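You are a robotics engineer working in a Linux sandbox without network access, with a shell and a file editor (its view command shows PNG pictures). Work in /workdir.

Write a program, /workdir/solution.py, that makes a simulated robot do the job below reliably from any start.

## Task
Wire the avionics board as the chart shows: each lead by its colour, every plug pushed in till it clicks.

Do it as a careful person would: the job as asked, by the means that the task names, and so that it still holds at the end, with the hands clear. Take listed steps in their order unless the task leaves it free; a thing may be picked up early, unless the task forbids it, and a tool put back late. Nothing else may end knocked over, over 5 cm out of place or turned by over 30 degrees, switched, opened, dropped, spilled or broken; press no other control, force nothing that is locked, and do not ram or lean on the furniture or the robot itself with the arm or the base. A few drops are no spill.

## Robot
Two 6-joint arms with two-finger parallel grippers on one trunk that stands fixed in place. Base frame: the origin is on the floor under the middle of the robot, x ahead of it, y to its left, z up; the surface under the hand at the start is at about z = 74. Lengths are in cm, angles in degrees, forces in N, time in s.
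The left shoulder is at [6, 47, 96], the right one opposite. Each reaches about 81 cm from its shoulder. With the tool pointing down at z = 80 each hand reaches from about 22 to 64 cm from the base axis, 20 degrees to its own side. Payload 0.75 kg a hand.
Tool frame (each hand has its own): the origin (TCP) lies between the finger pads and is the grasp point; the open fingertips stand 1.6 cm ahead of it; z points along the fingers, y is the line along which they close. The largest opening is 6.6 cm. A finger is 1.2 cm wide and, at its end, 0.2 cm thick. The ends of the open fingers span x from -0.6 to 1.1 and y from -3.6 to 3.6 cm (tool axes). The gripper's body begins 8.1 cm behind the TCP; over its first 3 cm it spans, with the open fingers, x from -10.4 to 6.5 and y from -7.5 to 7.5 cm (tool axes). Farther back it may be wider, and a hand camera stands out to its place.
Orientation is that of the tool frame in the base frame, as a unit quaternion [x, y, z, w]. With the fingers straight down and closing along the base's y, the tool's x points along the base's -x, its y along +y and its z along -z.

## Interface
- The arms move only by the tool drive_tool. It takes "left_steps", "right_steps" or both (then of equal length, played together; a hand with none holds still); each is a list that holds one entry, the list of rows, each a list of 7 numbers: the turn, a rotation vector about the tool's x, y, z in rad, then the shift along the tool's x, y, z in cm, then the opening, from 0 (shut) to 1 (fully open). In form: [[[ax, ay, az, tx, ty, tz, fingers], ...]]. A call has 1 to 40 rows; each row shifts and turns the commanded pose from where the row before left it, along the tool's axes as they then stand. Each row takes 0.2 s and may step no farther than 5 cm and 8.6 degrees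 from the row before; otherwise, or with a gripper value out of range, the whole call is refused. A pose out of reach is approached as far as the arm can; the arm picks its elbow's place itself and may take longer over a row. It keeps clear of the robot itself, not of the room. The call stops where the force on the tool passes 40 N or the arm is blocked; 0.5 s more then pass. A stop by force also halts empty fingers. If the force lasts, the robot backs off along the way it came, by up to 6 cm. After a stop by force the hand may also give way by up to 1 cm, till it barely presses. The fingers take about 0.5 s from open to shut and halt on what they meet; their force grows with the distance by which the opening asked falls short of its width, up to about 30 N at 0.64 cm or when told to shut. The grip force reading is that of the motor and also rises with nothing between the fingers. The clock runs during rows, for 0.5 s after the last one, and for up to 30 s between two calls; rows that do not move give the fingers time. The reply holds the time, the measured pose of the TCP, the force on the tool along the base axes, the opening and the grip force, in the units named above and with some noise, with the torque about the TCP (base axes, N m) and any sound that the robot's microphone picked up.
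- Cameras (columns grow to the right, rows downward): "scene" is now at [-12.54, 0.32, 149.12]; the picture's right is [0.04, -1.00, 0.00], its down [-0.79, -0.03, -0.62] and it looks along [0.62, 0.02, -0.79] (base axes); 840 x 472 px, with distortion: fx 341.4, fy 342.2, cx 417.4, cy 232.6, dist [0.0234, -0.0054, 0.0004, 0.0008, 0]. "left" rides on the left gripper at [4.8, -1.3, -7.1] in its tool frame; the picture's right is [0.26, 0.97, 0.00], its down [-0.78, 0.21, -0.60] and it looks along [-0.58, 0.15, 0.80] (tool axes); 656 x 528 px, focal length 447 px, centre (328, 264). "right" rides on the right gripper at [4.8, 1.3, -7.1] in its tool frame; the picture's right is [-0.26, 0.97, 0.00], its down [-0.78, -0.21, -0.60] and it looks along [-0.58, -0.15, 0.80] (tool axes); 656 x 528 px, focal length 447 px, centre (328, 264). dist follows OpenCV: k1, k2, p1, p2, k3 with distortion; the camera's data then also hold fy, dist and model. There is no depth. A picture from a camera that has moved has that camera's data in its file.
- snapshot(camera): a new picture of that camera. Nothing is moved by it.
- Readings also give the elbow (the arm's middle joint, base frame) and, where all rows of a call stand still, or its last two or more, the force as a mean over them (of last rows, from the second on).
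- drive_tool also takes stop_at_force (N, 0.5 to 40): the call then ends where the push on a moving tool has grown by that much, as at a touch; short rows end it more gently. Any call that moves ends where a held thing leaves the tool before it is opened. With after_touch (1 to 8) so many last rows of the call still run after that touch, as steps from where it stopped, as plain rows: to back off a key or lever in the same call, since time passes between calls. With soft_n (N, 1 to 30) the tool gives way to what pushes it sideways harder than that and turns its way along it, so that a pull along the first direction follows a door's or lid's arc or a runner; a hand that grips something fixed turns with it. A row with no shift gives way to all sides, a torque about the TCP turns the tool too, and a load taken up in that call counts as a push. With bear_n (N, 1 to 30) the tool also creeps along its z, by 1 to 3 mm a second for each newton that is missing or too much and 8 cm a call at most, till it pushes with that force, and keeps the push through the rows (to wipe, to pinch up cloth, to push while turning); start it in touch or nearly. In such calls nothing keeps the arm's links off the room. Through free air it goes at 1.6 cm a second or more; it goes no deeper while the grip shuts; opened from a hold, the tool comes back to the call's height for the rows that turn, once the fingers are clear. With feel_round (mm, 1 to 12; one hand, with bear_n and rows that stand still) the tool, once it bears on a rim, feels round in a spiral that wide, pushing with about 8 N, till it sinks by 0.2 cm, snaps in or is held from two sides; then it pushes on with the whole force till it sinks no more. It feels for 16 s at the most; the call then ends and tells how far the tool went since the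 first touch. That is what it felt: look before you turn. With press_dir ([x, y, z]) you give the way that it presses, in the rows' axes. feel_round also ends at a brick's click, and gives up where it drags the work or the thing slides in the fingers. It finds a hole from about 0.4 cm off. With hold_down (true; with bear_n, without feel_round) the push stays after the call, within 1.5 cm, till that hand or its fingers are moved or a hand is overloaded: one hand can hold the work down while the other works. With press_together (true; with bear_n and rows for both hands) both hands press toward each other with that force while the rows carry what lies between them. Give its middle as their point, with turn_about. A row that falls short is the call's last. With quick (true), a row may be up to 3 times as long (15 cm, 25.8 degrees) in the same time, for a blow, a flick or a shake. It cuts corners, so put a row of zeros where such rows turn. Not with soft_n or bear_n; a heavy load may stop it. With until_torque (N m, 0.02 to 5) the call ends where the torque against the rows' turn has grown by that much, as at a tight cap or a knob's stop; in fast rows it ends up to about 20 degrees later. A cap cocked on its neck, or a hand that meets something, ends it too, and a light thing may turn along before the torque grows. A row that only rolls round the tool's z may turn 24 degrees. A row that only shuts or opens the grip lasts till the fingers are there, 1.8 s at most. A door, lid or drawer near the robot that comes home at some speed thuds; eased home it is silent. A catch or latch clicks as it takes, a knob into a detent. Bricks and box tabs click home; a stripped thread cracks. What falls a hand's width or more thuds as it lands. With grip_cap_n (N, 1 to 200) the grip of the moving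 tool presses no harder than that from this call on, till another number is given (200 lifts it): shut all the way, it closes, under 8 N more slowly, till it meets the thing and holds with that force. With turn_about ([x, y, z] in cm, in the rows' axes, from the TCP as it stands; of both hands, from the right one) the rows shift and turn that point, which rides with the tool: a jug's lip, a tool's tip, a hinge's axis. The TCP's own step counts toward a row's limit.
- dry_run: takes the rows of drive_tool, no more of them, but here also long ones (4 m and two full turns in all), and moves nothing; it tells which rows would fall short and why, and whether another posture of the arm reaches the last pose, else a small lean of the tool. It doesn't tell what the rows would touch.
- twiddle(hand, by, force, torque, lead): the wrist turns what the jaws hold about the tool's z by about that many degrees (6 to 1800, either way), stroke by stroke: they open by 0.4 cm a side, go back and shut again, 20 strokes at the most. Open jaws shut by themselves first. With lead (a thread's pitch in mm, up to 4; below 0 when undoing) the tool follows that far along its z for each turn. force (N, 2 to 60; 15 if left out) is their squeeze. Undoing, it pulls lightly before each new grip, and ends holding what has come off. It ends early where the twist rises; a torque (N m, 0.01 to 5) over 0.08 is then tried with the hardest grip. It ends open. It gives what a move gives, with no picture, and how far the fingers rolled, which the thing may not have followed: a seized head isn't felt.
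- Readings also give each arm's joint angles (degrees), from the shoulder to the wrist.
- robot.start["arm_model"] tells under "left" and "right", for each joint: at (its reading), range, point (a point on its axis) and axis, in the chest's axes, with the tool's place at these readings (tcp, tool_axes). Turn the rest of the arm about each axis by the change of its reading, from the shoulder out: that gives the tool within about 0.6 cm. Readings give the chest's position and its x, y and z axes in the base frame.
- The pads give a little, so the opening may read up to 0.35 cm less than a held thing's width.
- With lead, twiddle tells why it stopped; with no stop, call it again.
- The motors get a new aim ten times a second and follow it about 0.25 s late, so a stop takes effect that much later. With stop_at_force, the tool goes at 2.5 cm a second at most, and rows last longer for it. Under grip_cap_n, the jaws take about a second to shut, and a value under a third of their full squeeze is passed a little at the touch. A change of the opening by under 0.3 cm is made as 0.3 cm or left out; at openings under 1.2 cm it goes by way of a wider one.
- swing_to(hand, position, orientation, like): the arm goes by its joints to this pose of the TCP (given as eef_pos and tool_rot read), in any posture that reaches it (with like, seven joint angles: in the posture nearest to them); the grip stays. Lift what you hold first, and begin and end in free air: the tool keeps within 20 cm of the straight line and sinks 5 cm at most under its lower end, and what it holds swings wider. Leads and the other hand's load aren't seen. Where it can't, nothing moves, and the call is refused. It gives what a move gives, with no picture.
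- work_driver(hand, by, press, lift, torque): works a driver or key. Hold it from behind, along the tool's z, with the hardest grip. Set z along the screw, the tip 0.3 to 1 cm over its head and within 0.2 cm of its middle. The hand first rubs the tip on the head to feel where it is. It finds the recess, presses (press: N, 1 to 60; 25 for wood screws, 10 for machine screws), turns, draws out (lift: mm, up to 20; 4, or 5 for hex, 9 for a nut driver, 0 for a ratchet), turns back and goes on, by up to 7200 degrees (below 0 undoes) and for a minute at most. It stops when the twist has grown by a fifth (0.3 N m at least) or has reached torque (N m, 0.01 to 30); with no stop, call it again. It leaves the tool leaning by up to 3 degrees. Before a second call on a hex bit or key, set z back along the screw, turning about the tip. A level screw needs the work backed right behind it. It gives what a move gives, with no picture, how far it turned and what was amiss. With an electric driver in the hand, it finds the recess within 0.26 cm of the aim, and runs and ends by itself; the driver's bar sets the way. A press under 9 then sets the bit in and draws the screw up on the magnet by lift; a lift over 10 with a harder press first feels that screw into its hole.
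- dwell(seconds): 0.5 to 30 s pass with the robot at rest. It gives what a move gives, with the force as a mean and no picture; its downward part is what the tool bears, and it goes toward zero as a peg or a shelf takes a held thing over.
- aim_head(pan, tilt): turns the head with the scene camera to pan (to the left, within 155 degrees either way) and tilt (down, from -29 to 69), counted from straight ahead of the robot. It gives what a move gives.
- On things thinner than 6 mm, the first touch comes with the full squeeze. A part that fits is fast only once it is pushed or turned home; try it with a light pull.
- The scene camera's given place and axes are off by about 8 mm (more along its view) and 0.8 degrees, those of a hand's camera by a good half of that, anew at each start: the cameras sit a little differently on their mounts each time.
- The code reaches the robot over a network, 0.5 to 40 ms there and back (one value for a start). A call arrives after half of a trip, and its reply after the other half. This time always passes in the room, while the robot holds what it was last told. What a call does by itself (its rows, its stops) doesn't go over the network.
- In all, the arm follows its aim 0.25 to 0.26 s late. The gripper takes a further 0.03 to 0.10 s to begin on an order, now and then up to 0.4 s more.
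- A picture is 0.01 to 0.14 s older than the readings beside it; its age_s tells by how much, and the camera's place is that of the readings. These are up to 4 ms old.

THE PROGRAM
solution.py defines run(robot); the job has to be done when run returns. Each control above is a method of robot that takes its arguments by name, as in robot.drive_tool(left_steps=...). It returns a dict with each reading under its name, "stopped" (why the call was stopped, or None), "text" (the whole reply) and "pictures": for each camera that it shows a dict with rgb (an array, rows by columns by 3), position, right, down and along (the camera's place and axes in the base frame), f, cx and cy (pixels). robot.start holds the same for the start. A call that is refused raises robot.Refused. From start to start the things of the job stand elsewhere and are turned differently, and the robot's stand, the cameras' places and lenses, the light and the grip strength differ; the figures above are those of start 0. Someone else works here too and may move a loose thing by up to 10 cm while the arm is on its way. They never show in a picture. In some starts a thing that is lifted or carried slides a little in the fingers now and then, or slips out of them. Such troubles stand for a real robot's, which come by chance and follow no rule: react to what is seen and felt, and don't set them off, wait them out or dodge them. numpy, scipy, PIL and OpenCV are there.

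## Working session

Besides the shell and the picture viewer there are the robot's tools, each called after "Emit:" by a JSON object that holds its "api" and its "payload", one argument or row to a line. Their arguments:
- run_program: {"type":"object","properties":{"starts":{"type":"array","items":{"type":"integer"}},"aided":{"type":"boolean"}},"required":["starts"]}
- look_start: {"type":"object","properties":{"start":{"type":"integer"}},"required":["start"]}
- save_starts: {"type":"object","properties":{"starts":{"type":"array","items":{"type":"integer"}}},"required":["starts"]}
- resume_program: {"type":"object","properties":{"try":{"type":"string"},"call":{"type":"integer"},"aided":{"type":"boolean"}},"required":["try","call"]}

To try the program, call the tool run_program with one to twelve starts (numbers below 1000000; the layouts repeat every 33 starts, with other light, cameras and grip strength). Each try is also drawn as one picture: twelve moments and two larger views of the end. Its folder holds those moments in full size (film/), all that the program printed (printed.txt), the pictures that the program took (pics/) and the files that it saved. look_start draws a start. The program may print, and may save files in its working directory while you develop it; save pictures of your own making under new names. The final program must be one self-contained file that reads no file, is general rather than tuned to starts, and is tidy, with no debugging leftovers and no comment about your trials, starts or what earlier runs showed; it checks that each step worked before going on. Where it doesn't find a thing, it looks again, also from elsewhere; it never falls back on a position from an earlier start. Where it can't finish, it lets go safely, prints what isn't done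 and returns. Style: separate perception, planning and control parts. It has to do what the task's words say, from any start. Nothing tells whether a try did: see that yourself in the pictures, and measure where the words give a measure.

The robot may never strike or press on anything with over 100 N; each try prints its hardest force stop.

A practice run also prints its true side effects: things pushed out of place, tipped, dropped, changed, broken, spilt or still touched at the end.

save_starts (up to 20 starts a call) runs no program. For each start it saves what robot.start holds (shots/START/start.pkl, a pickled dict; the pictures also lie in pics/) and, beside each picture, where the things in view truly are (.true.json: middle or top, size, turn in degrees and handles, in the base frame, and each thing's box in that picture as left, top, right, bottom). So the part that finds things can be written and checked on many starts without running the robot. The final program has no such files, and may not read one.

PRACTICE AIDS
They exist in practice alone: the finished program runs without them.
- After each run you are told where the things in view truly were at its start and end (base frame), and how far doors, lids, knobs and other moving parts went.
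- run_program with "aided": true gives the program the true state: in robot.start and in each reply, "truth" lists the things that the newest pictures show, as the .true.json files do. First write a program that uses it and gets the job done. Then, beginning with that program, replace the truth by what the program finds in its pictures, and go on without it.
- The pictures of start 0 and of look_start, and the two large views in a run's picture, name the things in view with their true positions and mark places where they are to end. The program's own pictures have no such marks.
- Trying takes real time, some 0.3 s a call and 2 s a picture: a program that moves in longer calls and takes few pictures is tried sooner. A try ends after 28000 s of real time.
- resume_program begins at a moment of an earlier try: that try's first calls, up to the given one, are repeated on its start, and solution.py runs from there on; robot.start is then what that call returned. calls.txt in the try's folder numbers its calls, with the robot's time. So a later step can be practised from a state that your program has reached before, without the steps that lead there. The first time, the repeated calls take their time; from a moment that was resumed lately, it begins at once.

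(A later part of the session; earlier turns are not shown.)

```bash
cd /workdir && cat src/e_board.py
```

```text
# =============================================================================
# Perception: the board, the fingers, and the arms' calibration
# =============================================================================

def top_view(picture, z, corner, size, step):
    """The picture laid onto a level plane; rows run along x and columns along y from the corner."""
    x, y = np.meshgrid(*(c + step * np.arange(s / step) for c, s in zip(corner, size)), indexing="ij")
    return sample(picture.rgb, picture.project(np.stack([x, y, np.full_like(x, z)], -1)))


def locate_board(picture, table_z):
    """The board's x, y and turn in a picture from afar, or None."""
    corner, step = np.array([10.0, -60.0]), 0.25
    view = top_view(picture, table_z + SOCKET_HEIGHT, corner, (70, 110), step).mean(2)
    half = np.array(PLATE_HALF) + 1
    x, y = np.meshgrid(*(np.arange(-h, h + 0.01, step) for h in half), indexing="ij")
    best = (0.5, None)
    for turn in np.radians(np.arange(-16, 16.1, 2)):
        along, across = x * np.cos(turn) + y * np.sin(turn), y * np.cos(turn) - x * np.sin(turn)
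        tops = sum((abs(along - middle[0]) < size[0]) & (abs(across - middle[1]) < size[1]) for middle, size, _ in MODULES)
        match = cv2.matchTemplate(view, tops.astype(np.float32), cv2.TM_CCOEFF_NORMED)
        if match.max() > best[0]:
            best = (match.max(), np.r_[corner + half + step * np.array(np.unravel_index(match.argmax(), match.shape)), turn])
    return best[1]


def locate_table(picture, table_z):
    """The y of the mat's right edge, where the wall stands."""
    red, green, blue = np.moveaxis(top_view(picture, table_z, (35, -90), (30, 60), 0.5), 2, 0)
    mat = np.flatnonzero(np.mean((green > 1.18 * red) & (green > blue), 0) > 0.2)
    return -90 + 0.5 * mat[0] if len(mat) else -60.0


def dark_spots(picture):
    """Pixels of the middles of dark, compact spots on light ground."""
    grey = picture.rgb.mean(2)
    ground = cv2.morphologyEx(grey, cv2.MORPH_CLOSE, cv2.getStructuringElement(cv2.MORPH_RECT, (33, 33)))
    count, labels, stats, middles = cv2.connectedComponentsWithStats(((grey < 0.62 * ground) & (ground > 85)).astype(np.uint8))
    spots = []
    for i in range(1, count):
        x, y, width, height, area = stats[i]
        if 9 < area < 2000 and picture.shows(np.array([[x, y], [x + width - 1, y + height - 1]]), 0).all():
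            inside = np.argwhere(labels[y:y + height, x:x + width] == i)
            narrow, wide = np.linalg.eigvalsh(np.cov(inside.T) + np.eye(2) / 12)
            if area > 0.9 * 4 * np.pi * np.sqrt(narrow * wide) and narrow > max(0.9, 0.03 * wide):
                spots.append(middles[i])
    return np.reshape(spots, (-1, 2))


def match_pattern(expected, spots, radius, tolerance):
    """Index pairs of expected pixels and spots that agree under one shift, small turn and small change of scale."""
    pattern, spots = expected @ [1, 1j], spots @ [1, 1j]
    changes = [scale * np.exp(1j * turn) for scale in (1, 0.94, 1.06) for turn in (0, -0.04, 0.04, -0.08, 0.08)]
    best, best_distances = 0, np.full((len(pattern), 1), np.inf)
    for i, j in np.argwhere(abs(pattern[:, None] - spots) < radius):
        for change in changes if radius > 4 * tolerance else [1]:
            distances = abs(((pattern - pattern[i]) * change + spots[j])[:, None] - spots)
            score = np.exp(-(distances.min(1) / tolerance) ** 2).sum() - 0.5 * abs(pattern[i] - spots[j]) / radius
            if score > best:
                best, best_distances = score, distances
    paired = np.flatnonzero(best_distances.min(1) < 1.3 * tolerance)
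    return paired, best_distances.argmin(1)[paired]


def colour_gains(picture, board):
    """Gains for red, green and blue that give the modules' tops their own colours; None if too few show."""
    ratios = []
    for middle, size, colour in MODULES:
        pixels = picture.project(carry(board, [(middle[0] + size[0] * x, middle[1] + size[1] * y, 0)
                                               for x in np.linspace(-0.7, 0.7, 5) for y in np.linspace(-0.7, 0.7, 5)]))
        seen = lookup(picture.rgb, pixels[picture.shows(pixels)])
        if len(seen) > 12 and np.median(seen, 0).max() < 250:
            ratio = colour / np.median(seen, 0)
            ratios.append(ratio / ratio.mean())
    return np.median(ratios, 0) if len(ratios) > 2 else None


def hide_fingers(picture, mount, gap):
    """Marks the pixels that a hand's own fingers cover."""
    for part in finger_parts(gap) + finger_parts(gap, 1):
        corners = np.clip(picture.pixels(carry(inverse(mount), part)), -2e4, 2e4)
        cv2.fillConvexPoly(picture.hidden, cv2.convexHull(corners.astype(np.int32)), 1)
    picture.hidden = cv2.dilate(picture.hidden, np.ones((7, 7), np.uint8))


def fit_fingers(picture, mount, gap):
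    """The camera's pose on the tool and its covariance, from the fingertips' outline; None if they aren't clear."""
    def belongs(inner, outer, _):
        return ramp(inner.max(-1), 115, 80) * ramp(outer.mean(-1) - inner.mean(-1), 5, 25)

    parts, lever = [carry(inverse(mount), part) for part in finger_parts(gap)], inverse(mount)
    fits = [fit_outline(picture, parts, np.eye(4), spread(0.4, 0.5), belongs, (30, 20, 12, 7, 4), pose(None, start),
                        lambda points: carry(inverse(lever), points)[:, 2] > -1.3)
            for start in [(0, 0, 0), *product((-0.4, 0.4), (-0.4, 0.4), (0,))]]
    T, covariance, support = max(fits, key=lambda fit: fit[2].min())
    return (mount @ inverse(T), covariance) if support.min() > 0.7 else None


class Calibration:
    """Kalman estimate of the board's pose and of how each hand truly lies beside its motors' readings.

    For each arm it holds the joints' offsets, their give under the arm's weight, a twist of the camera's
    mount, and a twist of the tool that holds only near the posture of the last look.
    """
    BOARD = slice(0, 4)
    BOARD_DOUBT = np.diag([2.5, 2.5, 0.3, np.radians(3)]) ** 2
    LOCAL_DOUBT = spread(0.12, 0.25)
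    LOCAL_RANGE = np.radians(25)
    LEVERS = np.array([50, 45, 25, 8, 8, 3.0])

    def __init__(self, chains, mounts):
        self.chains, self.mounts = chains, dict(mounts)
        self.last_look = {side: np.zeros(6) for side in SIDES}
        self.state, self.covariance = np.zeros(52), np.zeros((52, 52))
        for side in SIDES:
            offsets, give, mount, local = self.blocks(side)
            self.covariance[offsets, offsets] = np.diag(np.radians([1, 1, 1.2, 2.5, 2.5, 2.5]) ** 2)
            self.covariance[give, give] = np.diag(np.radians([0, 0.6, 0.6, 0.6, 0.6, 0.3]) ** 2)
            self.covariance[mount, mount], self.covariance[local, local] = spread(0.4, 0.5), self.LOCAL_DOUBT

    @staticmethod
    def blocks(side):
        first = 4 + 24 * SIDES.index(side)
        return [slice(first + 6 * k, first + 6 * k + 6) for k in range(4)]

    def restart(self, block, value, covariance):
        self.state[block], self.covariance[block], self.covariance[:, block] = value, 0, 0
        self.covariance[block, block] = covariance

    def place_board(self, x, y, z, turn):
        self.restart(self.BOARD, (x, y, z, turn), self.BOARD_DOUBT)

    def place_camera(self, side, mount, covariance):
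        self.mounts[side] = mount
        self.restart(self.blocks(side)[2], 0, covariance + spread(0.03, 0.05))

    def board(self, state=None):
        x, y, z, turn = (self.state if state is None else state)[self.BOARD]
        return pose(rotation(UP * turn), (x, y, z))

    def socket(self, name):
        return carry(self.board(), [*SOCKETS[name], 0])

    def mount(self, side, state=None):
        return nudged(self.mounts[side], (self.state if state is None else state)[self.blocks(side)[2]])

    def nearness(self, side, q):
        return np.exp(-np.sum(((q - self.last_look[side]) / self.LOCAL_RANGE) ** 2))

    def tool(self, side, q, state=None):
        """The tool's true pose at these readings."""
        offsets, give, _, local = ((self.state if state is None else state)[block] for block in self.blocks(side))
        T, points, axes = self.chains[side].links(q)
        load = np.cross(axes, carry(T, [-1.5, 0, -12]) - points)[:, 2] / self.LEVERS
        return nudged(self.chains[side].forward(q + offsets + give * load), local * self.nearness(side, q))

    def camera(self, side, q, state=None):
        return self.tool(side, q, state) @ self.mount(side, state)

    def readings_for(self, side, goal, q):
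        """The readings near q that put the tool truly at the goal."""
        chain = self.chains[side]
        for _ in range(3):
            q = chain.solve(goal @ inverse(self.tool(side, q)) @ chain.forward(q), q)
        return q

    def observe(self, side, q, picture, names, least):
        """Corrects the estimate by the named sockets in a picture, if enough of them show. Gives their number."""
        local, keep = self.blocks(side)[3], np.ones(len(self.state))
        keep[local] = self.nearness(side, q)
        self.state, self.covariance = self.state * keep, self.covariance * np.outer(keep, keep)
        self.covariance[local, local] += (1 - keep[local][0] ** 2) * self.LOCAL_DOUBT
        self.last_look[side] = q
        holes, spots = np.array([[*SOCKETS[name], 0] for name in names]).reshape(-1, 3), dark_spots(picture)

        def predict(state):
            seen = carry(inverse(self.camera(side, q, state)) @ self.board(state), holes)
            return picture.pixels(seen), seen[:, 2]

        def linearise(state):
            pixels, depths = predict(state)
            slopes = np.zeros((*pixels.shape, len(state)))
            for k in np.r_[self.BOARD, self.blocks(side)[0].start:local.stop]:
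                slopes[..., k] = (predict(state + 1e-4 * (np.arange(len(state)) == k))[0] - pixels) / 1e-4
            return pixels, slopes, depths

        state, covariance, paired = self.state, self.covariance, []
        for _ in range(3):
            pixels, slopes, depths = linearise(state)
            near = np.flatnonzero((depths > 4) & (abs(pixels - picture.centre) < picture.size / 2 + 60).all(1))
            if len(near) < least or len(spots) < least:
                return 0
            doubt = np.sqrt(np.median(np.einsum("pdk,kl,pdl->p", slopes[near], covariance, slopes[near])))
            tolerance = np.clip(0.3 * doubt + 3, 4, 12)
            paired, partners = match_pattern(pixels[near], spots, 3 * doubt + 5, tolerance)
            if len(paired) < least:
                return 0
            H = slopes[near[paired]].reshape(-1, len(state))
            misses = (spots[partners] - pixels[near[paired]]).ravel() + H @ (state - self.state)
            gain = self.covariance @ H.T @ np.linalg.inv(H @ self.covariance @ H.T + 1.2 ** 2 * np.eye(len(H)))
            state, covariance = self.state + gain @ misses, self.covariance - gain @ H @ self.covariance
        self.state, self.covariance = state, (covariance + covariance.T) / 2
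        picture.pose = self.camera(side, q)
        return len(paired)
```

```bash
cd /workdir && cat src/f_planning.py src/g_control.py
```

```text
# =============================================================================
# Planning: where the hands may be, and how they get there
# =============================================================================

PINCH = np.array([0.2, 0, 0.9])
PLUG_GRIP = np.array([0, 0, -1.5])
CORD_GRIP = CORD_END - [0, 0, 2.5]
SLANT, CORD_SLANT = 50, 75
TIP_BALLS = 12


def grip_pose(point, slant, across=False):
    """A plug's pose in the tool's frame, pinched at a point, with its pin slanting from the fingers towards the camera."""
    axes = rotation([0, np.radians(slant), 0]) @ rotation([0, 0, np.pi / 2 * across])
    return pose(axes, PINCH) @ pose(None, -point)


def upright(place, azimuth):
    """Pose of a plug that points down, with its width across the azimuth."""
    return pose(tool_axes(azimuth, 0), place)


def hanging_from(cord_end, direction, length):
    """Where the middle of a plug comes to rest on a length of cord that leaves its hold in a direction."""
    bend = angle_between(direction, -UP) / 180
    aside = unit(direction * [1, 1, 0]) * 2.5 * (1 - np.cos(np.pi * bend))
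    return cord_end + aside - UP * (length - 4.8 * bend ** 2 + MIDDLE[2] - CORD_END[2])


@dataclass
class Stance:
    """A hand's true pose with the arm's joint angles, the balls that it fills, and how awkward it is."""
    side: str
    tool: np.ndarray
    q: np.ndarray
    balls: np.ndarray
    cost: float


def gap_between(balls, others):
    if not len(others):
        return np.inf
    apart = np.linalg.norm(balls[:, None, :3] - others[None, :, :3], axis=2)
    return (apart - balls[:, 3:] - others[:, 3]).min()


def crowding(gap, least, plenty):
    """Cost of a clearance: none from plenty on, and endless under the least."""
    return np.inf if gap < least else 10 * max(0.0, (plenty - gap) / (plenty - least)) ** 2


class Planner:
    """Knows what stands in the room, and rates poses and ways of the hands."""
    STAND = ((-20, 0, 70), (40, 70, 15))

    def __init__(self, calibration, wall_y):
        self.calibration, self.chains, self.wall_y = calibration, calibration.chains, wall_y
        self.seated = {}
        depth = SOCKET_HEIGHT / 2
        modules = [((*middle, -depth), (*size, depth)) for middle, size, _ in MODULES]
        others = [((0, 0, -SOCKET_HEIGHT), (*PLATE_HALF, SOCKET_HEIGHT - PLATE_DEPTH)),
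                  ((10.3, 0, 0), (1.2, PLATE_HALF[1], 4.2)), ((29, 0, 0), (10, 24, 30)), ((0, 0, -SOCKET_HEIGHT - 50), (200, 200, 50))]
        self.boxes = np.array(modules + others)

    @property
    def table_z(self):
        return self.calibration.board()[2, 3] - SOCKET_HEIGHT

    def free_sockets(self):
        return [name for name in SOCKETS if name not in self.seated]

    def plug_balls(self, seated):
        """The plugs in these sockets with the first bit of their cords."""
        return np.array([(*self.calibration.socket(name) + height * UP, radius) for name, plug in seated.items()
                         for height, radius in ((0.9, plug.width / 2), (2.0, plug.width / 2), (3.1, 0.35), (4.0, 0.1))]).reshape(-1, 4)

    def room_gap(self, balls):
        """Least clearance between the balls and what is fixed in the room."""
        def to_boxes(points, boxes):
            beyond = np.abs(points[:, None] - boxes[:, 0]) - boxes[:, 1]
            return (np.linalg.norm(np.maximum(beyond, 0), axis=2) + np.minimum(beyond.max(2), 0)).min(1)

        on_board = to_boxes(carry(inverse(self.calibration.board()), balls[:, :3]), self.boxes)
        nearest = np.minimum.reduce([on_board, to_boxes(balls[:, :3], np.array([self.STAND])), balls[:, 1] - self.wall_y - 1.5])
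        return (nearest - balls[:, 3]).min()

    def balls(self, side, tool, q, gap):
        local = gripper_balls(side, gap)
        points = self.chains[side].links(q)[1]
        forearm = [(*points[4] + share * (points[2] - points[4]), 3.5) for share in (0.17, 0.34, 0.5, 0.75, 1)]
        return np.vstack([np.column_stack([carry(tool, local[:, :3]), local[:, 3]]), forearm])

    @staticmethod
    def strain(q):
        """Cost of a posture that nears a joint's stop, the straight elbow or the straight wrist."""
        _, shoulder, elbow, twist, bend, roll = np.degrees(q)
        return (crowding(shoulder, -28, -10) + crowding(elbow, 30, 52) + crowding(-elbow, -165, -145)
                + crowding(-abs(twist), -160, -110) + crowding(bend, 12, 28) + crowding(-bend, -120, -108)
                + crowding(-abs(roll), -167, -145))

    def stance(self, side, tool, gap, others=(), seated=None):
        """Rates a hand's pose among the room, the seated plugs and other stances; the fingertips may touch the room."""
        q = self.chains[side].posture(tool)
        cost = np.inf if q is None else self.strain(q)
        if cost == np.inf:
            return Stance(side, tool, q, np.zeros((0, 4)), cost)
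        balls = self.balls(side, tool, q, gap)
        cost += crowding(self.room_gap(balls[TIP_BALLS:]), 0.1, 1.5)
        cost += crowding(gap_between(balls, self.plug_balls(self.seated if seated is None else seated)), -0.4, 1.2)
        cost += max((crowding(gap_between(balls, other.balls), 1.5, 5) for other in others), default=0)
        return Stance(side, tool, q, balls, cost)

    def route(self, starts, goals, gaps, tether=None):
        """Legs that take the hands from their readings to the goals' with room to spare, or None.

        A leg is a goal for each hand that moves and the height of its arch. tether(tools) tells by how much
        the lead in hand would be overstretched.
        """
        plugs = self.plug_balls(self.seated)

        def room(postures):
            tools = {side: self.calibration.tool(side, postures[side]) for side in SIDES}
            balls = {side: self.balls(side, tools[side], postures[side], gaps[side]) for side in SIDES}
            fixed = min(min(self.room_gap(balls[side]), gap_between(balls[side], plugs)) for side in goals)
            return np.array([fixed, gap_between(*balls.values()), -tether(tools) if tether else 0])

        def shortfall(legs):
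            postures, worst = dict(starts), 0.0
            for ends, lift in legs:
                shares = np.linspace(0, 1, 16)[1:]
                paths = {side: self.chains[side].between(postures[side], ends[side], shares, lift) for side in ends}
                for k in range(len(shares)):
                    postures.update({side: path[k] for side, path in paths.items()})
                    worst = max(worst, (wanted - room(postures)).max())
            return worst

        wanted = np.minimum.reduce([[2.5, 3.0, 0.0], room(starts), room({**starts, **goals})]) - 0.3
        orders = [[goals]] + [[{side: goals[side]} for side in order] for order in permutations(goals) if len(goals) > 1]
        best = (1.2, None)
        for lift, order in product((0, 4, 8, 14), orders):
            legs = [(ends, lift) for ends in order]
            best = min(best, (shortfall(legs), legs), key=lambda pair: pair[0])
            if best[0] <= 0:
                break
        return best[1]

# =============================================================================
# Control: the arms and the cameras
# =============================================================================

class Setback(Exception):
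    """A step didn't work out; the job takes stock and tries again."""


class Arm:
    """One arm's readings, and the lag by which joint friction keeps it behind its command."""
    LAG_BACK = np.radians([-0.15, -1.0, -0.3, -0.3, -0.3, -0.2])
    LAG_FORTH = np.radians([0.2, 0.4, 0.25, 0.3, 0.35, 0.3])

    def __init__(self, side, start):
        self.side = side
        self.chain = Chain(start["arm_model"][side], pose(np.transpose(start["chest axes"]), start["chest position"]))
        self.commanded = None
        self.read(start)
        self.opening = 0.0 if self.gap < 2 else min(1.0, self.gap / FULL_GAP)

    def read(self, reply):
        self.reported = pose(Rotation.from_quat(reply[self.side + "_tool_rot"]).as_matrix(), reply[self.side + "_eef_pos"])
        self.q = self.chain.solve(self.reported, np.radians(reply[self.side + "_joint angles"])[self.chain.moving])
        self.gap = reply[self.side + "_finger_gap"]
        self.force = np.array(reply[self.side + "_ft_force"])
        lag = np.zeros(6) if self.commanded is None else self.commanded - self.q
        self.lag = np.clip(lag, self.LAG_BACK - np.radians(1.3), self.LAG_FORTH + np.radians(1.3))
        self.commanded = self.q + self.lag

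    def rows(self, path):
        """Rows that take the joints through a path, each joint led by its lag."""
        q, lag, rows = self.q, self.lag, []
        last = self.chain.forward(self.commanded)
        for step in path:
            lag = np.where(abs(step - self.q) > np.radians(1.5), np.clip(lag, self.LAG_BACK, self.LAG_FORTH), lag)
            lag = np.where(step - q > 5e-4, np.maximum(lag, self.LAG_FORTH), lag)
            lag = np.where(step - q < -5e-4, np.minimum(lag, self.LAG_BACK), lag)
            q, T = step, self.chain.forward(step + lag)
            twist = twist_between(last, T)
            twist *= min(1.0, 4.9 / max(1e-6, np.linalg.norm(twist[:3])), 0.148 / max(1e-6, np.linalg.norm(twist[3:])))
            rows.append([*map(float, twist[3:]), *map(float, twist[:3]), self.opening])
            last = nudged(last, twist)
        self.commanded = self.chain.solve(last, q + lag)
        return rows


class Hands:
    """Moves both hands in true coordinates and takes pictures."""

    def __init__(self, robot):
        self.robot = robot
        self.arms = {side: Arm(side, robot.start) for side in SIDES}
        mounts = {side: inverse(arm.reported) @ Picture(self.snapshot(side)).pose for side, arm in self.arms.items()}
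        self.calibration = Calibration({side: arm.chain for side, arm in self.arms.items()}, mounts)
        self.gains = {side: np.ones(3) for side in SIDES}

    def snapshot(self, camera):
        return self.robot.snapshot(camera=camera)["pictures"][camera]

    def look(self, side):
        picture = Picture(self.snapshot(side), self.gains[side])
        picture.pose = self.calibration.camera(side, self.arms[side].q)
        hide_fingers(picture, self.calibration.mount(side), self.arms[side].gap)
        return picture

    def tool(self, side):
        return self.calibration.tool(side, self.arms[side].q)

    def absorb(self, reply):
        for arm in self.arms.values():
            arm.read(reply)
        return reply

    def drive(self, rows, **options):
        """Plays each hand's rows. A stop makes the measured pose the commanded one."""
        reply = self.robot.drive_tool(**{side + "_steps": [steps] for side, steps in rows.items()}, **options)
        if reply["stopped"]:
            for side in rows:
                self.arms[side].commanded = None
        return self.absorb(reply)

    def wait(self, seconds):
        self.absorb(self.robot.dwell(seconds=seconds))

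    def set_gap(self, side, gap):
        self.arms[side].opening = float(np.clip(gap / FULL_GAP, 0, 1))
        self.drive({side: [[0.0] * 6 + [self.arms[side].opening]]})

    def readings_for(self, side, tool):
        chain = self.arms[side].chain
        q = chain.posture(tool)
        return self.calibration.readings_for(side, tool, self.arms[side].q if q is None else q)

    def sweep(self, ends, lift=0.0, speed=20.0, smooth=False, **options):
        """Takes the hands to these readings in one go, at a speed in cm a second."""
        count = 1
        for side, end in ends.items():
            arm = self.arms[side]
            path = [arm.q] + arm.chain.between(arm.q, end, np.linspace(0, 1, 9)[1:], lift)
            tools = [arm.chain.forward(q) for q in path]
            twists = np.array([twist_between(a, b) for a, b in zip(tools, tools[1:])])
            pace = max(np.linalg.norm(twists[:, :3], axis=1).max() / (0.2 * speed),
                       np.degrees(np.linalg.norm(twists[:, 3:], axis=1).max()) / 7.5,
                       np.degrees(abs(np.diff(path, axis=0)).max()) / 12)
            count = max(count, int(np.ceil(8 * pace * (1.5 if smooth else 1))))
        shares = np.linspace(0, 1, count + 1)[1:]
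        if smooth:
            shares = shares ** 2 * (3 - 2 * shares)
        paths = {side: self.arms[side].chain.between(self.arms[side].q, end, shares, lift) for side, end in ends.items()}
        for first in range(0, count, 40):
            reply = self.drive({side: self.arms[side].rows(path[first:first + 40]) for side, path in paths.items()}, **options)
            if reply["stopped"]:
                raise Setback("a move was stopped: " + reply["stopped"])

    def move(self, side, tool, **options):
        self.sweep({side: self.readings_for(side, tool)}, **options)

    def settle(self, side, tool, point, tolerance=0.15, tries=4):
        """Corrects until a point that rides with the tool is where the pose puts it."""
        for _ in range(tries):
            if np.linalg.norm(carry(self.tool(side), point) - carry(tool, point)) < tolerance:
                break
            self.move(side, tool)
```

```bash
cd /workdir && cat src/h_skills.py && cat exp.py dbg.py
```

```text
# =============================================================================
# Skills: looking about, taking hold, pushing home
# =============================================================================

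@dataclass
class Hold:
    """How a hand has its end of the lead: the plug's pose in the tool's frame, and whether it has only the cord."""
    grip: np.ndarray
    by_cord: bool = False

    @property
    def across(self):
        return abs(self.grip[1, 0]) > 0.7

    def cord_end(self):
        return PINCH if self.by_cord else carry(self.grip, CORD_END)

    def free_length(self):
        return CORD_LENGTH - (CORD_END[2] - CORD_GRIP[2]) * self.by_cord


def gripped_width(plug, across):
    return plug.thickness if across else plug.width


def facing(plug_pose, azimuth):
    """A round plug's pose, rolled to suit a hand that comes along the azimuth."""
    return pose(frame_along(plug_pose[:3, 2], heading(azimuth + 90)), plug_pose[:3, 3])


def flipped(plug_pose):
    return plug_pose @ pose(rotation(np.pi * UP))


def cheapest(options, key=lambda option: option[0]):
    best = min(options, key=key, default=None)
    return None if best is None or key(best) == np.inf else best


class Skills:
    """The single steps of the job. Each checks its own outcome and raises Setback if it failed."""

    def __init__(self, robot):
        self.robot, self.hands = robot, Hands(robot)
        self.calibration, self.arms = self.hands.calibration, self.hands.arms
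        self.planner, self.lead, self.holds, self.surveys = None, None, {}, {}

    # ---- getting about

    def stance_now(self, side):
        tool, arm = self.hands.tool(side), self.arms[side]
        return Stance(side, tool, arm.q, self.planner.balls(side, tool, arm.q, arm.gap), 0.0)

    def anchors(self):
        return [self.calibration.socket(name) - CORD_END for name in self.lead.sockets if name in self.planner.seated]

    def overstretch(self, tools):
        ends = [carry(tools[side], hold.cord_end()) for side, hold in self.holds.items()] + self.anchors()
        length = min(hold.free_length() for hold in self.holds.values())
        return np.linalg.norm(ends[0] - ends[1]) - (length - 2) if len(ends) == 2 else -9

    def travel(self, tools, **options):
        """Takes hands to true poses by a free way."""
        goals = {side: self.hands.readings_for(side, tool) for side, tool in tools.items()}
        legs = self.planner.route({side: arm.q for side, arm in self.arms.items()}, goals,
                                  {side: arm.gap for side, arm in self.arms.items()}, self.overstretch if self.holds else None)
        if legs is None:
            raise Setback("no free way for the " + " and ".join(tools) + " hand")
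        for ends, lift in legs:
            self.hands.sweep(ends, lift, **options)

    @staticmethod
    def rest_pose(side):
        return pose(tool_axes(-25 * OUTWARD[side], 0), (30, 36 * OUTWARD[side], 100))

    def rest(self, *sides):
        self.travel({side: self.rest_pose(side) for side in sides})

    def viewing(self, side, target, axes, distance, dip=0.0):
        """Tool pose from which the camera sees a target at a distance, dip degrees under the picture's middle."""
        spot = carry(self.calibration.mount(side), distance * np.array([0, -np.sin(np.radians(dip)), np.cos(np.radians(dip))]))
        return pose(axes, target - axes @ spot)

    # ---- the board

    def find_board(self):
        for pan, tilt in ((0, 50), (-10, 44), (8, 56)):
            self.hands.absorb(self.robot.aim_head(pan=pan, tilt=tilt))
            picture = Picture(self.hands.snapshot("scene"))
            found = locate_board(picture, USUAL_TABLE_Z)
            if found is not None:
                self.calibration.place_board(found[0], found[1], USUAL_TABLE_Z + SOCKET_HEIGHT, found[2])
                return locate_table(picture, USUAL_TABLE_Z)
        raise Setback("the board is not to be seen")

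    def measure_mount(self, side):
        for turn in (0, 25, -25, 50):
            if turn:
                self.travel({side: self.rest_pose(side) @ pose(rotation(UP * np.radians(turn)))})
            found = fit_fingers(Picture(self.hands.snapshot(side)), self.calibration.mounts[side], self.arms[side].gap)
            if found:
                return self.calibration.place_camera(side, *found)
        raise Setback(f"the {side} camera doesn't show its fingertips")

    def study_board(self, side):
        """Looks at the board from several sides, which calibrates the arm."""
        middle, views, gains = self.calibration.board()[:3, 3], 0, []
        radial = azimuth_of(middle - self.arms[side].chain.shoulder)
        for turn, tilt, distance, dip in ((0, -5, 30, 0), (50, -15, 24, 0), (40, 42, 22, 16), (-35, 42, 22, 16), (-30, 5, 22, 0)):
            axes = tool_axes(radial + turn * OUTWARD[side], tilt)
            options = [self.planner.stance(side, self.viewing(side, middle + [-back, aside * OUTWARD[side], 0], axes, distance, dip), FULL_GAP)
                       for back in (0, 3) for aside in (2, 6, 10)]
            stance = cheapest(options, lambda option: option.cost)
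            if stance:
                self.travel({side: stance.tool})
                picture = self.hands.look(side)
                if self.calibration.observe(side, self.arms[side].q, picture, self.planner.free_sockets(), 5):
                    views += 1
                    gains.append(colour_gains(picture, self.calibration.board()))
        gains = [g for g in gains if g is not None]
        if views < 3 or not gains:
            raise Setback(f"the {side} camera doesn't show the sockets")
        self.hands.gains[side] = self.hands.gains[side] * np.median(gains, 0)

    def get_ready(self):
        for side in SIDES:
            self.arms[side].opening = 1.0
        self.hands.sweep({side: self.hands.readings_for(side, self.rest_pose(side)) for side in SIDES}, lift=3)
        self.planner = Planner(self.calibration, self.find_board())
        for side in SIDES:
            self.measure_mount(side)
            self.study_board(side)
            self.rest(side)

    # ---- taking a lead from the table

    def survey(self, side, forward=0, aside=0):
        """Sightings of the lead's plugs on one side of the board, and the picture."""
        target = np.array([38 + forward, self.calibration.board()[1, 3] + OUTWARD[side] * (33 + aside), self.planner.table_z])
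        stance = cheapest([self.planner.stance(side, self.viewing(side, target, tool_axes(15 * OUTWARD[side], tilt), 36), FULL_GAP)
                           for tilt in (-30, -20, -10, 0, 10)], lambda option: option.cost)
        if stance is None:
            return [], None
        self.arms[side].opening = 1.0
        self.travel({side: stance.tool})
        self.surveys[side] = picture = self.hands.look(side)
        return lying_plugs(picture, self.lead, self.planner.table_z), picture

    def table_grasps(self, side, sighting):
        """Costed ways to take a lying plug: the grip and the tool's pose."""
        plug = self.lead.plug
        direction = unit(sighting.pose[:3, 2] * [1, 1, 0])
        lying = pose(frame_along(direction, np.cross(direction, UP)), sighting.middle) @ pose(None, -MIDDLE)
        for slant, extra in ((SLANT, 0), (70, 16), (90, 14), (110, 18)):
            grip = grip_pose(PLUG_GRIP if slant == SLANT else MIDDLE, slant)
            tool = lying @ inverse(grip)
            lowest = carry(tool, np.vstack(finger_parts(0)))[:, 2].min()
            tool = shifted(tool, UP * max(0.0, sighting.middle[2] - plug.thickness / 2 + 0.03 - lowest))
            cost = extra + sum(self.planner.stance(side, shifted(tool, UP * up), plug.width + 1.3).cost for up in (0, 6)) / 2
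            yield cost, inverse(tool) @ lying, tool

    def take_from_table(self, side, sighting):
        plug = self.lead.plug
        doubt = spread((0.25, 1.2, 1.2), (8, 3, 3))
        for height in (6, 2):
            grasp = cheapest(self.table_grasps(side, sighting))
            if grasp is None:
                raise Setback("the plug lies out of reach")
            self.arms[side].opening = (plug.width + (2.5 if height > 3 else 1.3)) / FULL_GAP
            if height > 3:
                self.travel({side: shifted(grasp[2], UP * height)})
            else:
                self.hands.move(side, shifted(grasp[2], UP * height))
            sighting = find_plug(self.hands.look(side), self.lead, Sighting(sighting.pose, doubt))
            if sighting is None:
                self.hands.move(side, shifted(self.hands.tool(side), UP * 6))
                raise Setback("the plug isn't where it was")
            doubt = spread((0.15, 0.3, 0.3), (4, 3, 3))
        _, grip, tool = cheapest(self.table_grasps(side, sighting)) or grasp
        self.hands.settle(side, shifted(tool, UP * 1.5), PINCH, 0.2, 2)
        self.hands.move(side, tool, speed=5)
        self.hands.settle(side, tool, PINCH, 0.2, 2)
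        self.close_on(side, Hold(inverse(self.hands.tool(side)) @ tool @ grip))
        self.hands.move(side, shifted(self.hands.tool(side), UP * 6), speed=10)

    # ---- what is in hand

    def has_hold(self, side, hold):
        width = CORD_WIDTH if hold.by_cord else gripped_width(self.lead.plug, hold.across)
        return width - 0.33 < self.arms[side].gap < width + 0.15

    def close_on(self, side, hold):
        hold.grip[1, 3] = 0
        self.hands.set_gap(side, 0)
        if not self.has_hold(side, hold):
            gap = self.arms[side].gap
            self.hands.set_gap(side, self.lead.plug.width + 1.3)
            raise Setback(f"the {side} fingers closed to {gap:.2f} cm")
        self.holds[side] = hold

    def measure_hold(self, side, picture):
        """Updates where the plug sits in the fingers. Tells whether the picture showed it."""
        hold, tool = self.holds[side], self.hands.tool(side)
        axis = unit(hold.grip[:3, 2] * [1, 0, 1])
        square = pose(frame_along(axis, [0, 1, 0]), hold.grip[:3, 3] * [1, 0, 1])
        doubt = spread((0.25, 0.04, 0.3), (1.5, 4, 1.5))
        if hold.across:
            square, doubt = square @ pose(rotation(UP * np.pi / 2)), spread((0.04, 0.25, 0.3), (4, 1.5, 1.5))
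        seen = find_plug(picture, self.lead, Sighting(tool @ square, doubt))
        if seen:
            hold.grip = inverse(tool) @ seen.pose
        return seen is not None

    def let_go(self, side):
        """Opens a hand and draws it back."""
        hold = self.holds.pop(side)
        self.hands.set_gap(side, gripped_width(self.lead.plug, hold.across) + 0.8)
        tool = self.hands.tool(side)
        self.hands.move(side, shifted(tool, -3.5 * tool[:3, 2] + 1.5 * UP), speed=10)

    # ---- from hand to hand

    def free_end(self, tool, hold):
        """Where the far plug should hang from a hand that alone has the lead."""
        plug = tool @ hold.grip
        middle = hanging_from(carry(tool, hold.cord_end()), -plug[:3, 2], hold.free_length())
        return upright(middle + UP * MIDDLE[2], azimuth_of(plug[:3, 1]) - 90)

    def hanging_grasps(self, side, plug_pose, grip, others, azimuths):
        """Stances in which a hand would have a hanging plug by this grip."""
        plugs = [facing(plug_pose, a) for a in azimuths] if self.lead.plug.round else [plug_pose, flipped(plug_pose)]
        for plug in plugs:
            tool = plug @ inverse(grip)
            stance = self.planner.stance(side, tool, 4, others)
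            if stance.cost < np.inf:
                stance.cost += self.planner.stance(side, self.stand_off(tool, 8), 4, others).cost / 2
            yield stance

    @staticmethod
    def stand_off(tool, distance):
        return shifted(tool, distance * (0.25 * UP - unit(tool[:3, 2] * [1, 1, 0])))

    def present(self, holder, grip):
        """Holds the lead so that its free end hangs over the board, where the other hand can take it by this grip."""
        hold, board, taker = self.holds[holder], self.calibration.board()[:3, 3], OTHER[holder]
        options = []
        for back, aside, azimuth in product((4, 9), (-5, 2, 9), range(-20, 101, 20)):
            axes = pose(tool_axes(-azimuth * OUTWARD[holder], 30))
            place = np.array([max(30, board[0] - back), board[1] + aside, board[2] + 15])
            stance = self.planner.stance(holder, shifted(axes, place - carry(self.free_end(axes, hold), MIDDLE)), 1.2)
            if stance.cost < 15:
                azimuths = -OUTWARD[taker] * np.arange(0, 101, 20)
                grasps = self.hanging_grasps(taker, self.free_end(stance.tool, hold), grip, [stance], azimuths)
                options += [(stance.cost + grasp.cost, stance.tool, grasp.tool) for grasp in grasps]
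        best = cheapest(options)
        if best is None:
            raise Setback("no place to pass the lead")
        now = self.hands.tool(holder)
        if now[2, 3] < best[1][2, 3] - 8:
            self.hoist(holder, best[1])
        self.travel({holder: best[1]}, speed=20, smooth=True)
        return best[2]

    def hoist(self, side, goal):
        """Lifts the lead to the goal's height, as near above where it lies as the arm can."""
        now = self.hands.tool(side)
        back = -(now @ self.holds[side].grip)[:3, 2] * [1, 1, 0]
        options = []
        for ahead, share, tilt in product((0, 8, 16), (0, 0.3, 0.6), (0, 15, 30)):
            place = (1 - share) * (now[:3, 3] + ahead * back) + share * goal[:3, 3]
            tool = pose(tool_axes(azimuth_of(now[:3, 1]) - 90, tilt), (*place[:2], goal[2, 3]))
            options.append((self.planner.stance(side, tool, 1.2).cost + 10 * share - 0.1 * ahead, tool))
        best = cheapest(options)
        if best:
            self.travel({side: best[1]}, speed=20, smooth=True)

    def take_hanging(self, side, expected, grip, tool, by_cord=False):
        """Takes a plug that hangs about where expected, by this grip and from about this tool pose."""
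        holder = self.stance_now(OTHER[side])
        for distance, doubt in ((10, None), (4.5, spread(0.5, (3, 3, 12))), (0, spread(0.25, (2, 2, 8)))):
            self.arms[side].opening = (4.5 if distance > 5 else 3.5) / FULL_GAP
            if distance > 5:
                self.travel({side: self.stand_off(tool, distance)})
            else:
                self.hands.move(side, self.stand_off(tool, distance), speed=12)
            seen = find_plug(self.hands.look(side), self.lead, expected if doubt is None else Sighting(expected.pose, doubt))
            if seen is None:
                raise Setback("the hanging plug is not to be seen")
            expected, azimuth = seen, azimuth_of(tool[:3, 2])
            stance = cheapest(self.hanging_grasps(side, seen.pose, grip, [holder], [azimuth]), lambda option: option.cost)
            if stance is None:
                raise Setback("the plug hangs out of reach")
            tool = stance.tool
        self.hands.settle(side, tool, PINCH, 0.2, 2)
        self.close_on(side, Hold(inverse(self.hands.tool(side)) @ tool @ grip, by_cord))

    # ---- plugging in

    def seatings(self, side, socket, grip, seated):
        """Stances with a plug in this grip home in the socket."""
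        board = azimuth_of(self.calibration.board()[:3, 0])
        if self.lead.plug.round:
            grip = pose(frame_along(grip[:3, 2], [0, 1, 0]), grip[:3, 3])
        gap = gripped_width(self.lead.plug, Hold(grip).across) + 0.5
        for azimuth in range(-100, 101, 10) if self.lead.plug.round else (0, 180):
            tool = upright(self.calibration.socket(socket), board + azimuth) @ inverse(grip)
            yield self.planner.stance(side, tool, gap, seated=seated)

    def waiting_places(self, side, working):
        """Costed poses in which a hand keeps its end near while the other works in the given stance."""
        hold = self.holds[side]
        others = [working] + [self.planner.stance(working.side, shifted(working.tool, up * UP - back * working.tool[:3, 2]), 2)
                              for up, back in ((7, 0), (1.5, 3.5))]
        anchor = carry(working.tool, self.holds[working.side].cord_end())
        grip = pose(frame_along(hold.grip[:3, 2], [0, 1, 0]), hold.grip[:3, 3])
        for bearing, (radius, height), azimuth in product(range(30, 211, 20), ((14, 6), (12, 10), (11, 5)), range(-10, 111, 20)):
            if hold.by_cord:
                radius, height = radius - 2, min(height, 7)
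            place = anchor + radius * heading(bearing * OUTWARD[side]) + height * UP
            axes = upright((0, 0, 0), -azimuth * OUTWARD[side]) @ inverse(grip)
            stance = self.planner.stance(side, shifted(axes, place - carry(axes, hold.cord_end())), 1.2, others)
            yield stance.cost + 0.1 * np.linalg.norm(place - self.hands.tool(side)[:3, 3]), stance.tool

    def push_home(self, side, socket, tool):
        """From above the socket: sees where plug and socket are, pushes the plug in and lets it go."""
        plug, hold = self.lead.plug, self.holds[side]
        azimuth = azimuth_of((tool @ hold.grip)[:3, 1]) - 90

        def hover(height):
            return upright(self.calibration.socket(socket) + (plug.pin_length + height) * UP, azimuth) @ inverse(hold.grip)

        self.hands.move(side, hover(0.9), speed=10)
        picture = self.hands.look(side)
        if not self.measure_hold(side, picture):
            raise Setback("the plug is not to be seen in the fingers")
        self.calibration.observe(side, self.arms[side].q, picture, [socket], 1)
        self.hands.settle(side, hover(0.3), carry(hold.grip, plug.tip), 0.13)
        down = self.hands.tool(side)[:3, :3].T @ -UP
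        reply = self.hands.drive({side: [[0.0] * 7] * 3}, bear_n=18, feel_round=5, press_dir=[*map(float, down)])
        if "snap" not in str(reply.get("heard")):
            self.hands.move(side, hover(2), speed=5)
            raise Setback(f"no click from {socket}")
        self.planner.seated[socket] = plug
        self.let_go(side)
def run(robot):
    k = Skills(Spy(robot))
    try:
        k.get_ready()
        for lead, side in ((CHART[0], 'left'),):
            k.lead = lead
            found, pic = k.survey(side); say([(s.middle, round(s.mark, 2)) for s in found])
            s = min(found, key=lambda s: min(g[0] for g in k.table_grasps(side, s)))
            k.take_from_table(side, s); k.measure_hold(side, k.hands.look(side))
            grip = grip_pose(PLUG_GRIP, SLANT); o = OTHER[side]
            tool = k.present(side, grip)
            exp = Sighting(k.free_end(k.hands.tool(side), k.holds[side]), spread((2, 2, 1.5), (4, 4, 25)))
            k.arms[o].opening = .7; k.travel({o: k.stand_off(tool, 10)})
            for i in range(4):
                find_plug(k.hands.look(o), lead, exp); k.hands.wait(0.5 + .13 * i)
            scene(k)
            k.take_hanging(o, exp, grip, tool); k.measure_hold(o, k.hands.look(o))
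            w = cheapest(k.seatings(side, 'ELEVATOR', k.holds[side].grip, {}), lambda s: s.cost)
            wait = cheapest(k.waiting_places(o, w)); say('wait', wait[0], wait[1][:3, 3], azimuth_of(wait[1][:3, 2]))
            k.travel({side: shifted(w.tool, 7 * UP), o: wait[1]}, speed=15); scene(k)
            k.push_home(side, 'ELEVATOR', w.tool); k.rest(side)
            w = cheapest(k.seatings(o, 'CH3', k.holds[o].grip, k.planner.seated), lambda s: s.cost)
            k.travel({o: shifted(w.tool, 7 * UP)}, speed=15); scene(k)
            k.push_home(o, 'CH3', w.tool); k.rest(o); scene(k)
            k.travel({o: k.viewing(o, k.calibration.board()[:3, 3] + 3 * UP, tool_axes(20, 20), 28)}); k.hands.look(o)
    finally:
        dump(k)

# ---- debugging hooks (development only)
import pickle, time
np.set_printoptions(precision=2, suppress=True, linewidth=200)
LOG = []; D = {'n': 0, 't': 0, 'truth': None, 'calls': 0}
def say(*a): print('%5.0f c%d' % (D['t'], D['calls']), *a)
class Spy:
    def __init__(s, robot): s._r = robot; s.start = robot.start; s.Refused = robot.Refused
    def __getattr__(s, name):
        f = getattr(s._r, name)
        def call(**kw):
            r = f(**kw); D['calls'] += 1; D['t'] = r.get('t', D['t'])
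            if name == 'snapshot':
                D['n'] += 1; D['truth'] = r.get('truth'); p = r['pictures'][kw['camera']]
                D['meta'] = {k: v for k, v in p.items() if k != 'rgb'}; D['cam'] = kw['camera']
            else:
                ex = [l for l in r['text'].split('\n') if l and not l.startswith(('t:', 'left_', 'right_', 'chest', 'head ', 'left joints', 'right joints'))]
                if ex: say('>>', ' | '.join(ex)[:230])
                LOG.append(('call', D['calls'], name, {k: v for k, v in r.items() if k not in ('pictures', 'truth')}))
            return r
        return call
_look = Hands.look
def look(s, side):
    p = _look(s, side); p.n = D['n']; p.truth = D['truth']; p.call = D['calls']
    LOG.append(('look', D['n'], dict(side=side, call=D['calls'], meta=D['meta'], pose=p.pose, gains=s.gains[side], mount=s.calibration.mount(side), gap=s.arms[side].gap, q=s.arms[side].q, truth=D['truth'], board=s.calibration.board(), tool=s.tool(side))))
    return p
Hands.look = look
def true_plug(p, lead, middle):
    ts = [t for t in (p.truth or []) if t['name'] == lead.colour + ' plug']
    return min(ts, key=lambda t: np.linalg.norm(np.array(t['centre']) - middle), default=None)
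_find = find_plug
def find_plug(p, lead, expected):
    s = _find(p, lead, expected); LOG.append(('find', p.n, lead.colour, (expected.pose, expected.covariance), s and (s.pose, s.covariance, s.mark)))
    if s is None: say('pic', p.n, 'no', lead.colour, 'expected', expected.middle); return s
    c = carry(s.pose, (lead.plug.tip + CORD_END) / 2); t = true_plug(p, lead, c)
    say('pic', p.n, lead.colour, 'mark %.2f' % s.mark, 'at', s.middle, 'moved', s.middle - expected.middle, 'tilt %.0f' % angle_between(s.pose[:3, 2], -UP),
        '' if lead.plug.round else 'roll %.0f' % np.degrees(twist_between(expected.pose, s.pose)[5]), *(('err', c - t['centre'], t['tilt']) if t else ()))
    return s
_observe = Calibration.observe
def observe(s, side, q, p, names, least):
    before = inverse(s.tool(side, q)) @ s.board(); n = _observe(s, side, q, p, names, least)
    at = [*SOCKETS[names[0]], 0] if len(names) == 1 else [0, 0, 0]
    say('pic', p.n, side, 'sockets', n, 'shift', s.tool(side, q)[:3, :3] @ (carry(inverse(s.tool(side, q)) @ s.board(), at) - carry(before, at)), 'board', s.state[:3], '%.1f' % np.degrees(s.state[3]))
    return n
Calibration.observe = observe
_close = Skills.close_on
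def close_on(s, side, hold):
    try: _close(s, side, hold)
    finally: say('closed', side, s.arms[side].gap, 'grip', carry(hold.grip, PLUG_GRIP), 'slant %.0f' % angle_between(hold.grip[:3, 2], UP), 'az %.0f' % azimuth_of(s.hands.tool(side)[:3, 2]))
Skills.close_on = close_on
_settle = Hands.settle
def settle(s, side, tool, point, *a):
    c = D['calls']; _settle(s, side, tool, point, *a); LOG.append(('settle', D['calls'] - c, carry(s.tool(side), point) - carry(tool, point)))
    if a and a[0] < .18: say('settled', D['calls'] - c, carry(s.tool(side), point) - carry(tool, point), 'az %.0f' % azimuth_of(tool[:3, 2]), 'q', np.degrees(s.arms[side].q).round())
Hands.settle = settle
def dump(k=None, name='log.pkl'):
    st = k and dict(state=k.calibration.state, cov=k.calibration.covariance, mounts=k.calibration.mounts, gains=k.hands.gains, wall=k.planner and k.planner.wall_y)
    pickle.dump((LOG, st), open(name, 'wb'))
def scene(k): k.hands.snapshot('scene'); say('pic', D['n'], 'scene')
```

```bash
cd /workdir && ls runs/ && ls runs/011_start17 runs/011_start17/pics | tail -70 && tail -30 runs/011_start17/printed.txt | cut -c1-400 && cat dev.py show.py
```

```text
002_start1
004_start0
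005_start20
006_start17
007_start17
008_start17
009_start17
010_start17
010_start20
011_start17
printed.txt
solution.py

runs/011_start17/pics:
000_left.json
000_left.png
000_right.json
000_right.png
000_scene.json
000_scene.png
001_left.json
001_left.png
002_right.json
002_right.png
005_scene.json
005_scene.png
006_left.json
006_left.png
008_left.json
008_left.png
011_left.json
011_left.png
013_left.json
013_left.png
016_left.json
016_left.png
018_left.json
018_left.png
021_right.json
021_right.png
023_right.json
023_right.png
025_right.json
025_right.png
028_right.json
028_right.png
030_right.json
030_right.png
033_right.json
033_right.png
036_left.json
036_left.png
039_left.json
039_left.png
041_left.json
041_left.png
050_left.json
050_left.png
056_right.json
056_right.png
058_right.json
058_right.png
060_right.json
060_right.png
062_right.json
062_right.png
065_scene.json
065_scene.png
067_right.json
067_right.png
069_right.json
069_right.png
071_right.json
071_right.png
075_right.json
075_right.png
077_scene.json
077_scene.png
079_left.json
079_left.png
   46 c35 pic 18 orange mark 0.93 at [27.44 38.37 74.37] moved [ 0.12 -0.08 -0.07] tilt 89  err [-0.41  0.03 -0.23] 90
   51 c41 closed left 1.06 grip [-0.01  0.01  1.19] slant 50 az -171
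   52 c43 pic 19 orange mark 0.94 at [27.46 38.25 80.48] moved [0.01 0.   0.04] tilt 89  err [-0.48  0.12 -0.23] 91
   64 c47 pic 20 orange mark 0.98 at [38.16 -0.99 91.69] moved [-0.55  0.82 -0.44] tilt 1  err [-0.35  0.42 -0.06] 2
   65 c49 pic 21 orange mark 0.98 at [38.06 -1.07 91.68] moved [-0.64  0.74 -0.45] tilt 1  err [-0.44  0.34 -0.07] 2
   66 c51 pic 22 orange mark 0.98 at [38.05 -1.07 91.68] moved [-0.66  0.74 -0.45] tilt 1  err [-0.45  0.34 -0.07] 2
   68 c53 pic 23 orange mark 0.97 at [38.07 -0.97 91.64] moved [-0.63  0.84 -0.49] tilt 1  err [-0.43  0.33 -0.11] 2
   70 c55 pic 24 scene
   71 c57 pic 25 orange mark 0.97 at [38.08 -0.96 91.72] moved [-0.63  0.85 -0.41] tilt 1  err [-0.43  0.34 -0.03] 2
   72 c59 pic 26 orange mark 0.98 at [38.04 -0.97 91.7 ] moved [-0.04 -0.01 -0.03] tilt 1  err [-0.46  0.33 -0.05] 2
   74 c61 pic 27 orange mark 0.91 at [38.06 -1.08 91.78] moved [ 0.02 -0.11  0.08] tilt 1  err [-0.45  0.22  0.03] 2
   76 c63 closed right 1.04 grip [ 0.26 -0.01  0.82] slant 50 az 82
   76 c64 pic 28 orange mark 0.91 at [38.1  -1.22 91.82] moved [-0.03 -0.14  0.03] tilt 2  err [-0.41  0.09  0.07] 2
   76 c64 wait 1.2002685018066348 [ 45.9  -10.52  89.38] 110.27575192304056
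   80 c66 pic 29 scene
   81 c68 pic 30 orange mark 0.90 at [49.89  0.97 80.75] moved [0.01 0.   0.  ] tilt 2  err [-0.32  0.07 -0.  ] 3
   81 c68 pic 30 left sockets 1 shift [-0.02  0.07 -0.05] board [42.86 -3.93 77.2 ] -0.1
   84 c72 settled 4 [ 0.07  0.06 -0.01] az -10 q [ 56.  50.  75. -68.  37.  98.]
  102 c73 >> the left tool went since the first touch: [-0.63, 0.16, -0.15]
Traceback (most recent call last):
  File "solution.py", line 1484, in run
    k.push_home(side, 'ELEVATOR', w.tool); k.rest(side)
    ~~~~~~~~~~~^^^^^^^^^^^^^^^^^^^^^^^^^^
  File "solution.py", line 1402, in push_home
    raise Setback(f"no click from {socket}")
<run_path>.Setback: no click from ELEVATOR
import pickle,glob,json,sys,os,time
for f in sorted(glob.glob('/workdir/src/[0a-y]_*.py')): exec(compile(open(f).read(),f,'exec'))
np.set_printoptions(precision=2,suppress=True,linewidth=160)
def load(f): return pickle.load(open(f,'rb'))
def bgr(pic): return pic.rgb[:,:,::-1].clip(0,255).astype('u1').copy()
def draw_outline(im,pic,parts,T,col=(0,0,255),s=1):
    P,N,k=outline(pic,parts,T,120)
    for u in pic.pixels(carry(T,P)):
        if np.abs(u).max()<3000: cv2.circle(im,tuple(int(a) for a in (u+.5)*s*16-8),8,col,-1,cv2.LINE_AA,4)
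def read_tool(r,h): return pose(Rotation.from_quat(r[h+'_tool_rot']).as_matrix(),r[h+'_eef_pos'])
def grid(ims,cols,scale=1,out='v/m.png'):
    ims=[cv2.resize(i,None,fx=scale,fy=scale,interpolation=cv2.INTER_AREA) for i in ims]
    H=max(i.shape[0] for i in ims);W=max(i.shape[1] for i in ims)
    ims=[np.pad(i,((0,H-i.shape[0]),(0,W-i.shape[1]),(0,0))) for i in ims]
    ims+=[ims[0]*0]*(-len(ims)%cols)
    cv2.imwrite(out,np.vstack([np.hstack(ims[i:i+cols]) for i in range(0,len(ims),cols)]))
class Run:
    def __init__(s,name):
        s.dir=glob.glob(f'runs/{name}*')[0]; s.log,s.st=load(s.dir+'/log.pkl')
        s.looks={e[1]:e[2] for e in s.log if e[0]=='look'}; s.finds=[e[1:] for e in s.log if e[0]=='find']
        s.files=[f for f in sorted(glob.glob(s.dir+'/pics/*.png')) if not os.path.basename(f).startswith('000')]
    def raw(s,n): return cv2.imread(s.files[n-1])
    def pic(s,n):
        L=s.looks[n]; p=Picture({**L['meta'],'rgb':s.raw(n)[:,:,::-1]},L['gains']); p.pose=L['pose']; hide_fingers(p,L['mount'],L['gap']); return p
    def show(s,n,mask=False):
        if n not in s.looks: im=s.raw(n); im=cv2.resize(im[60:324,256:584],None,fx=2,fy=2,interpolation=cv2.INTER_CUBIC)
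        else:
            p=s.pic(n); im=bgr(p)
            if mask: im[cv2.morphologyEx(p.hidden,cv2.MORPH_GRADIENT,np.ones((2,2)))>0]=(0,255,255)
            for m,col,e,r in s.finds:
                if m==n:
                    plug=[l for l in CHART if l.colour==col][0].plug
                    draw_outline(im,p,plug.parts,inverse(p.pose)@(r[0] if r else e[0]),(255,255,0) if r else (255,0,255))
            P=carry(inverse(p.pose)@s.looks[n]['board'],[(*v,0) for v in SOCKETS.values()])
            for u in p.pixels(P[P[:,2]>3]): cv2.drawMarker(im,tuple(int(a) for a in np.rint(u)),(0,0,255),cv2.MARKER_CROSS,7)
            im=im[::-1,::-1].copy()
        cv2.putText(im,str(n),(5,25),0,.9,(0,0,255),2); return im
exec(open('dev.py').read())
r=Run(sys.argv[1]); grid([r.show(int(n),'m' in sys.argv[2]) for n in sys.argv[4:]],int(sys.argv[2].strip('m')),float(sys.argv[3]))
```

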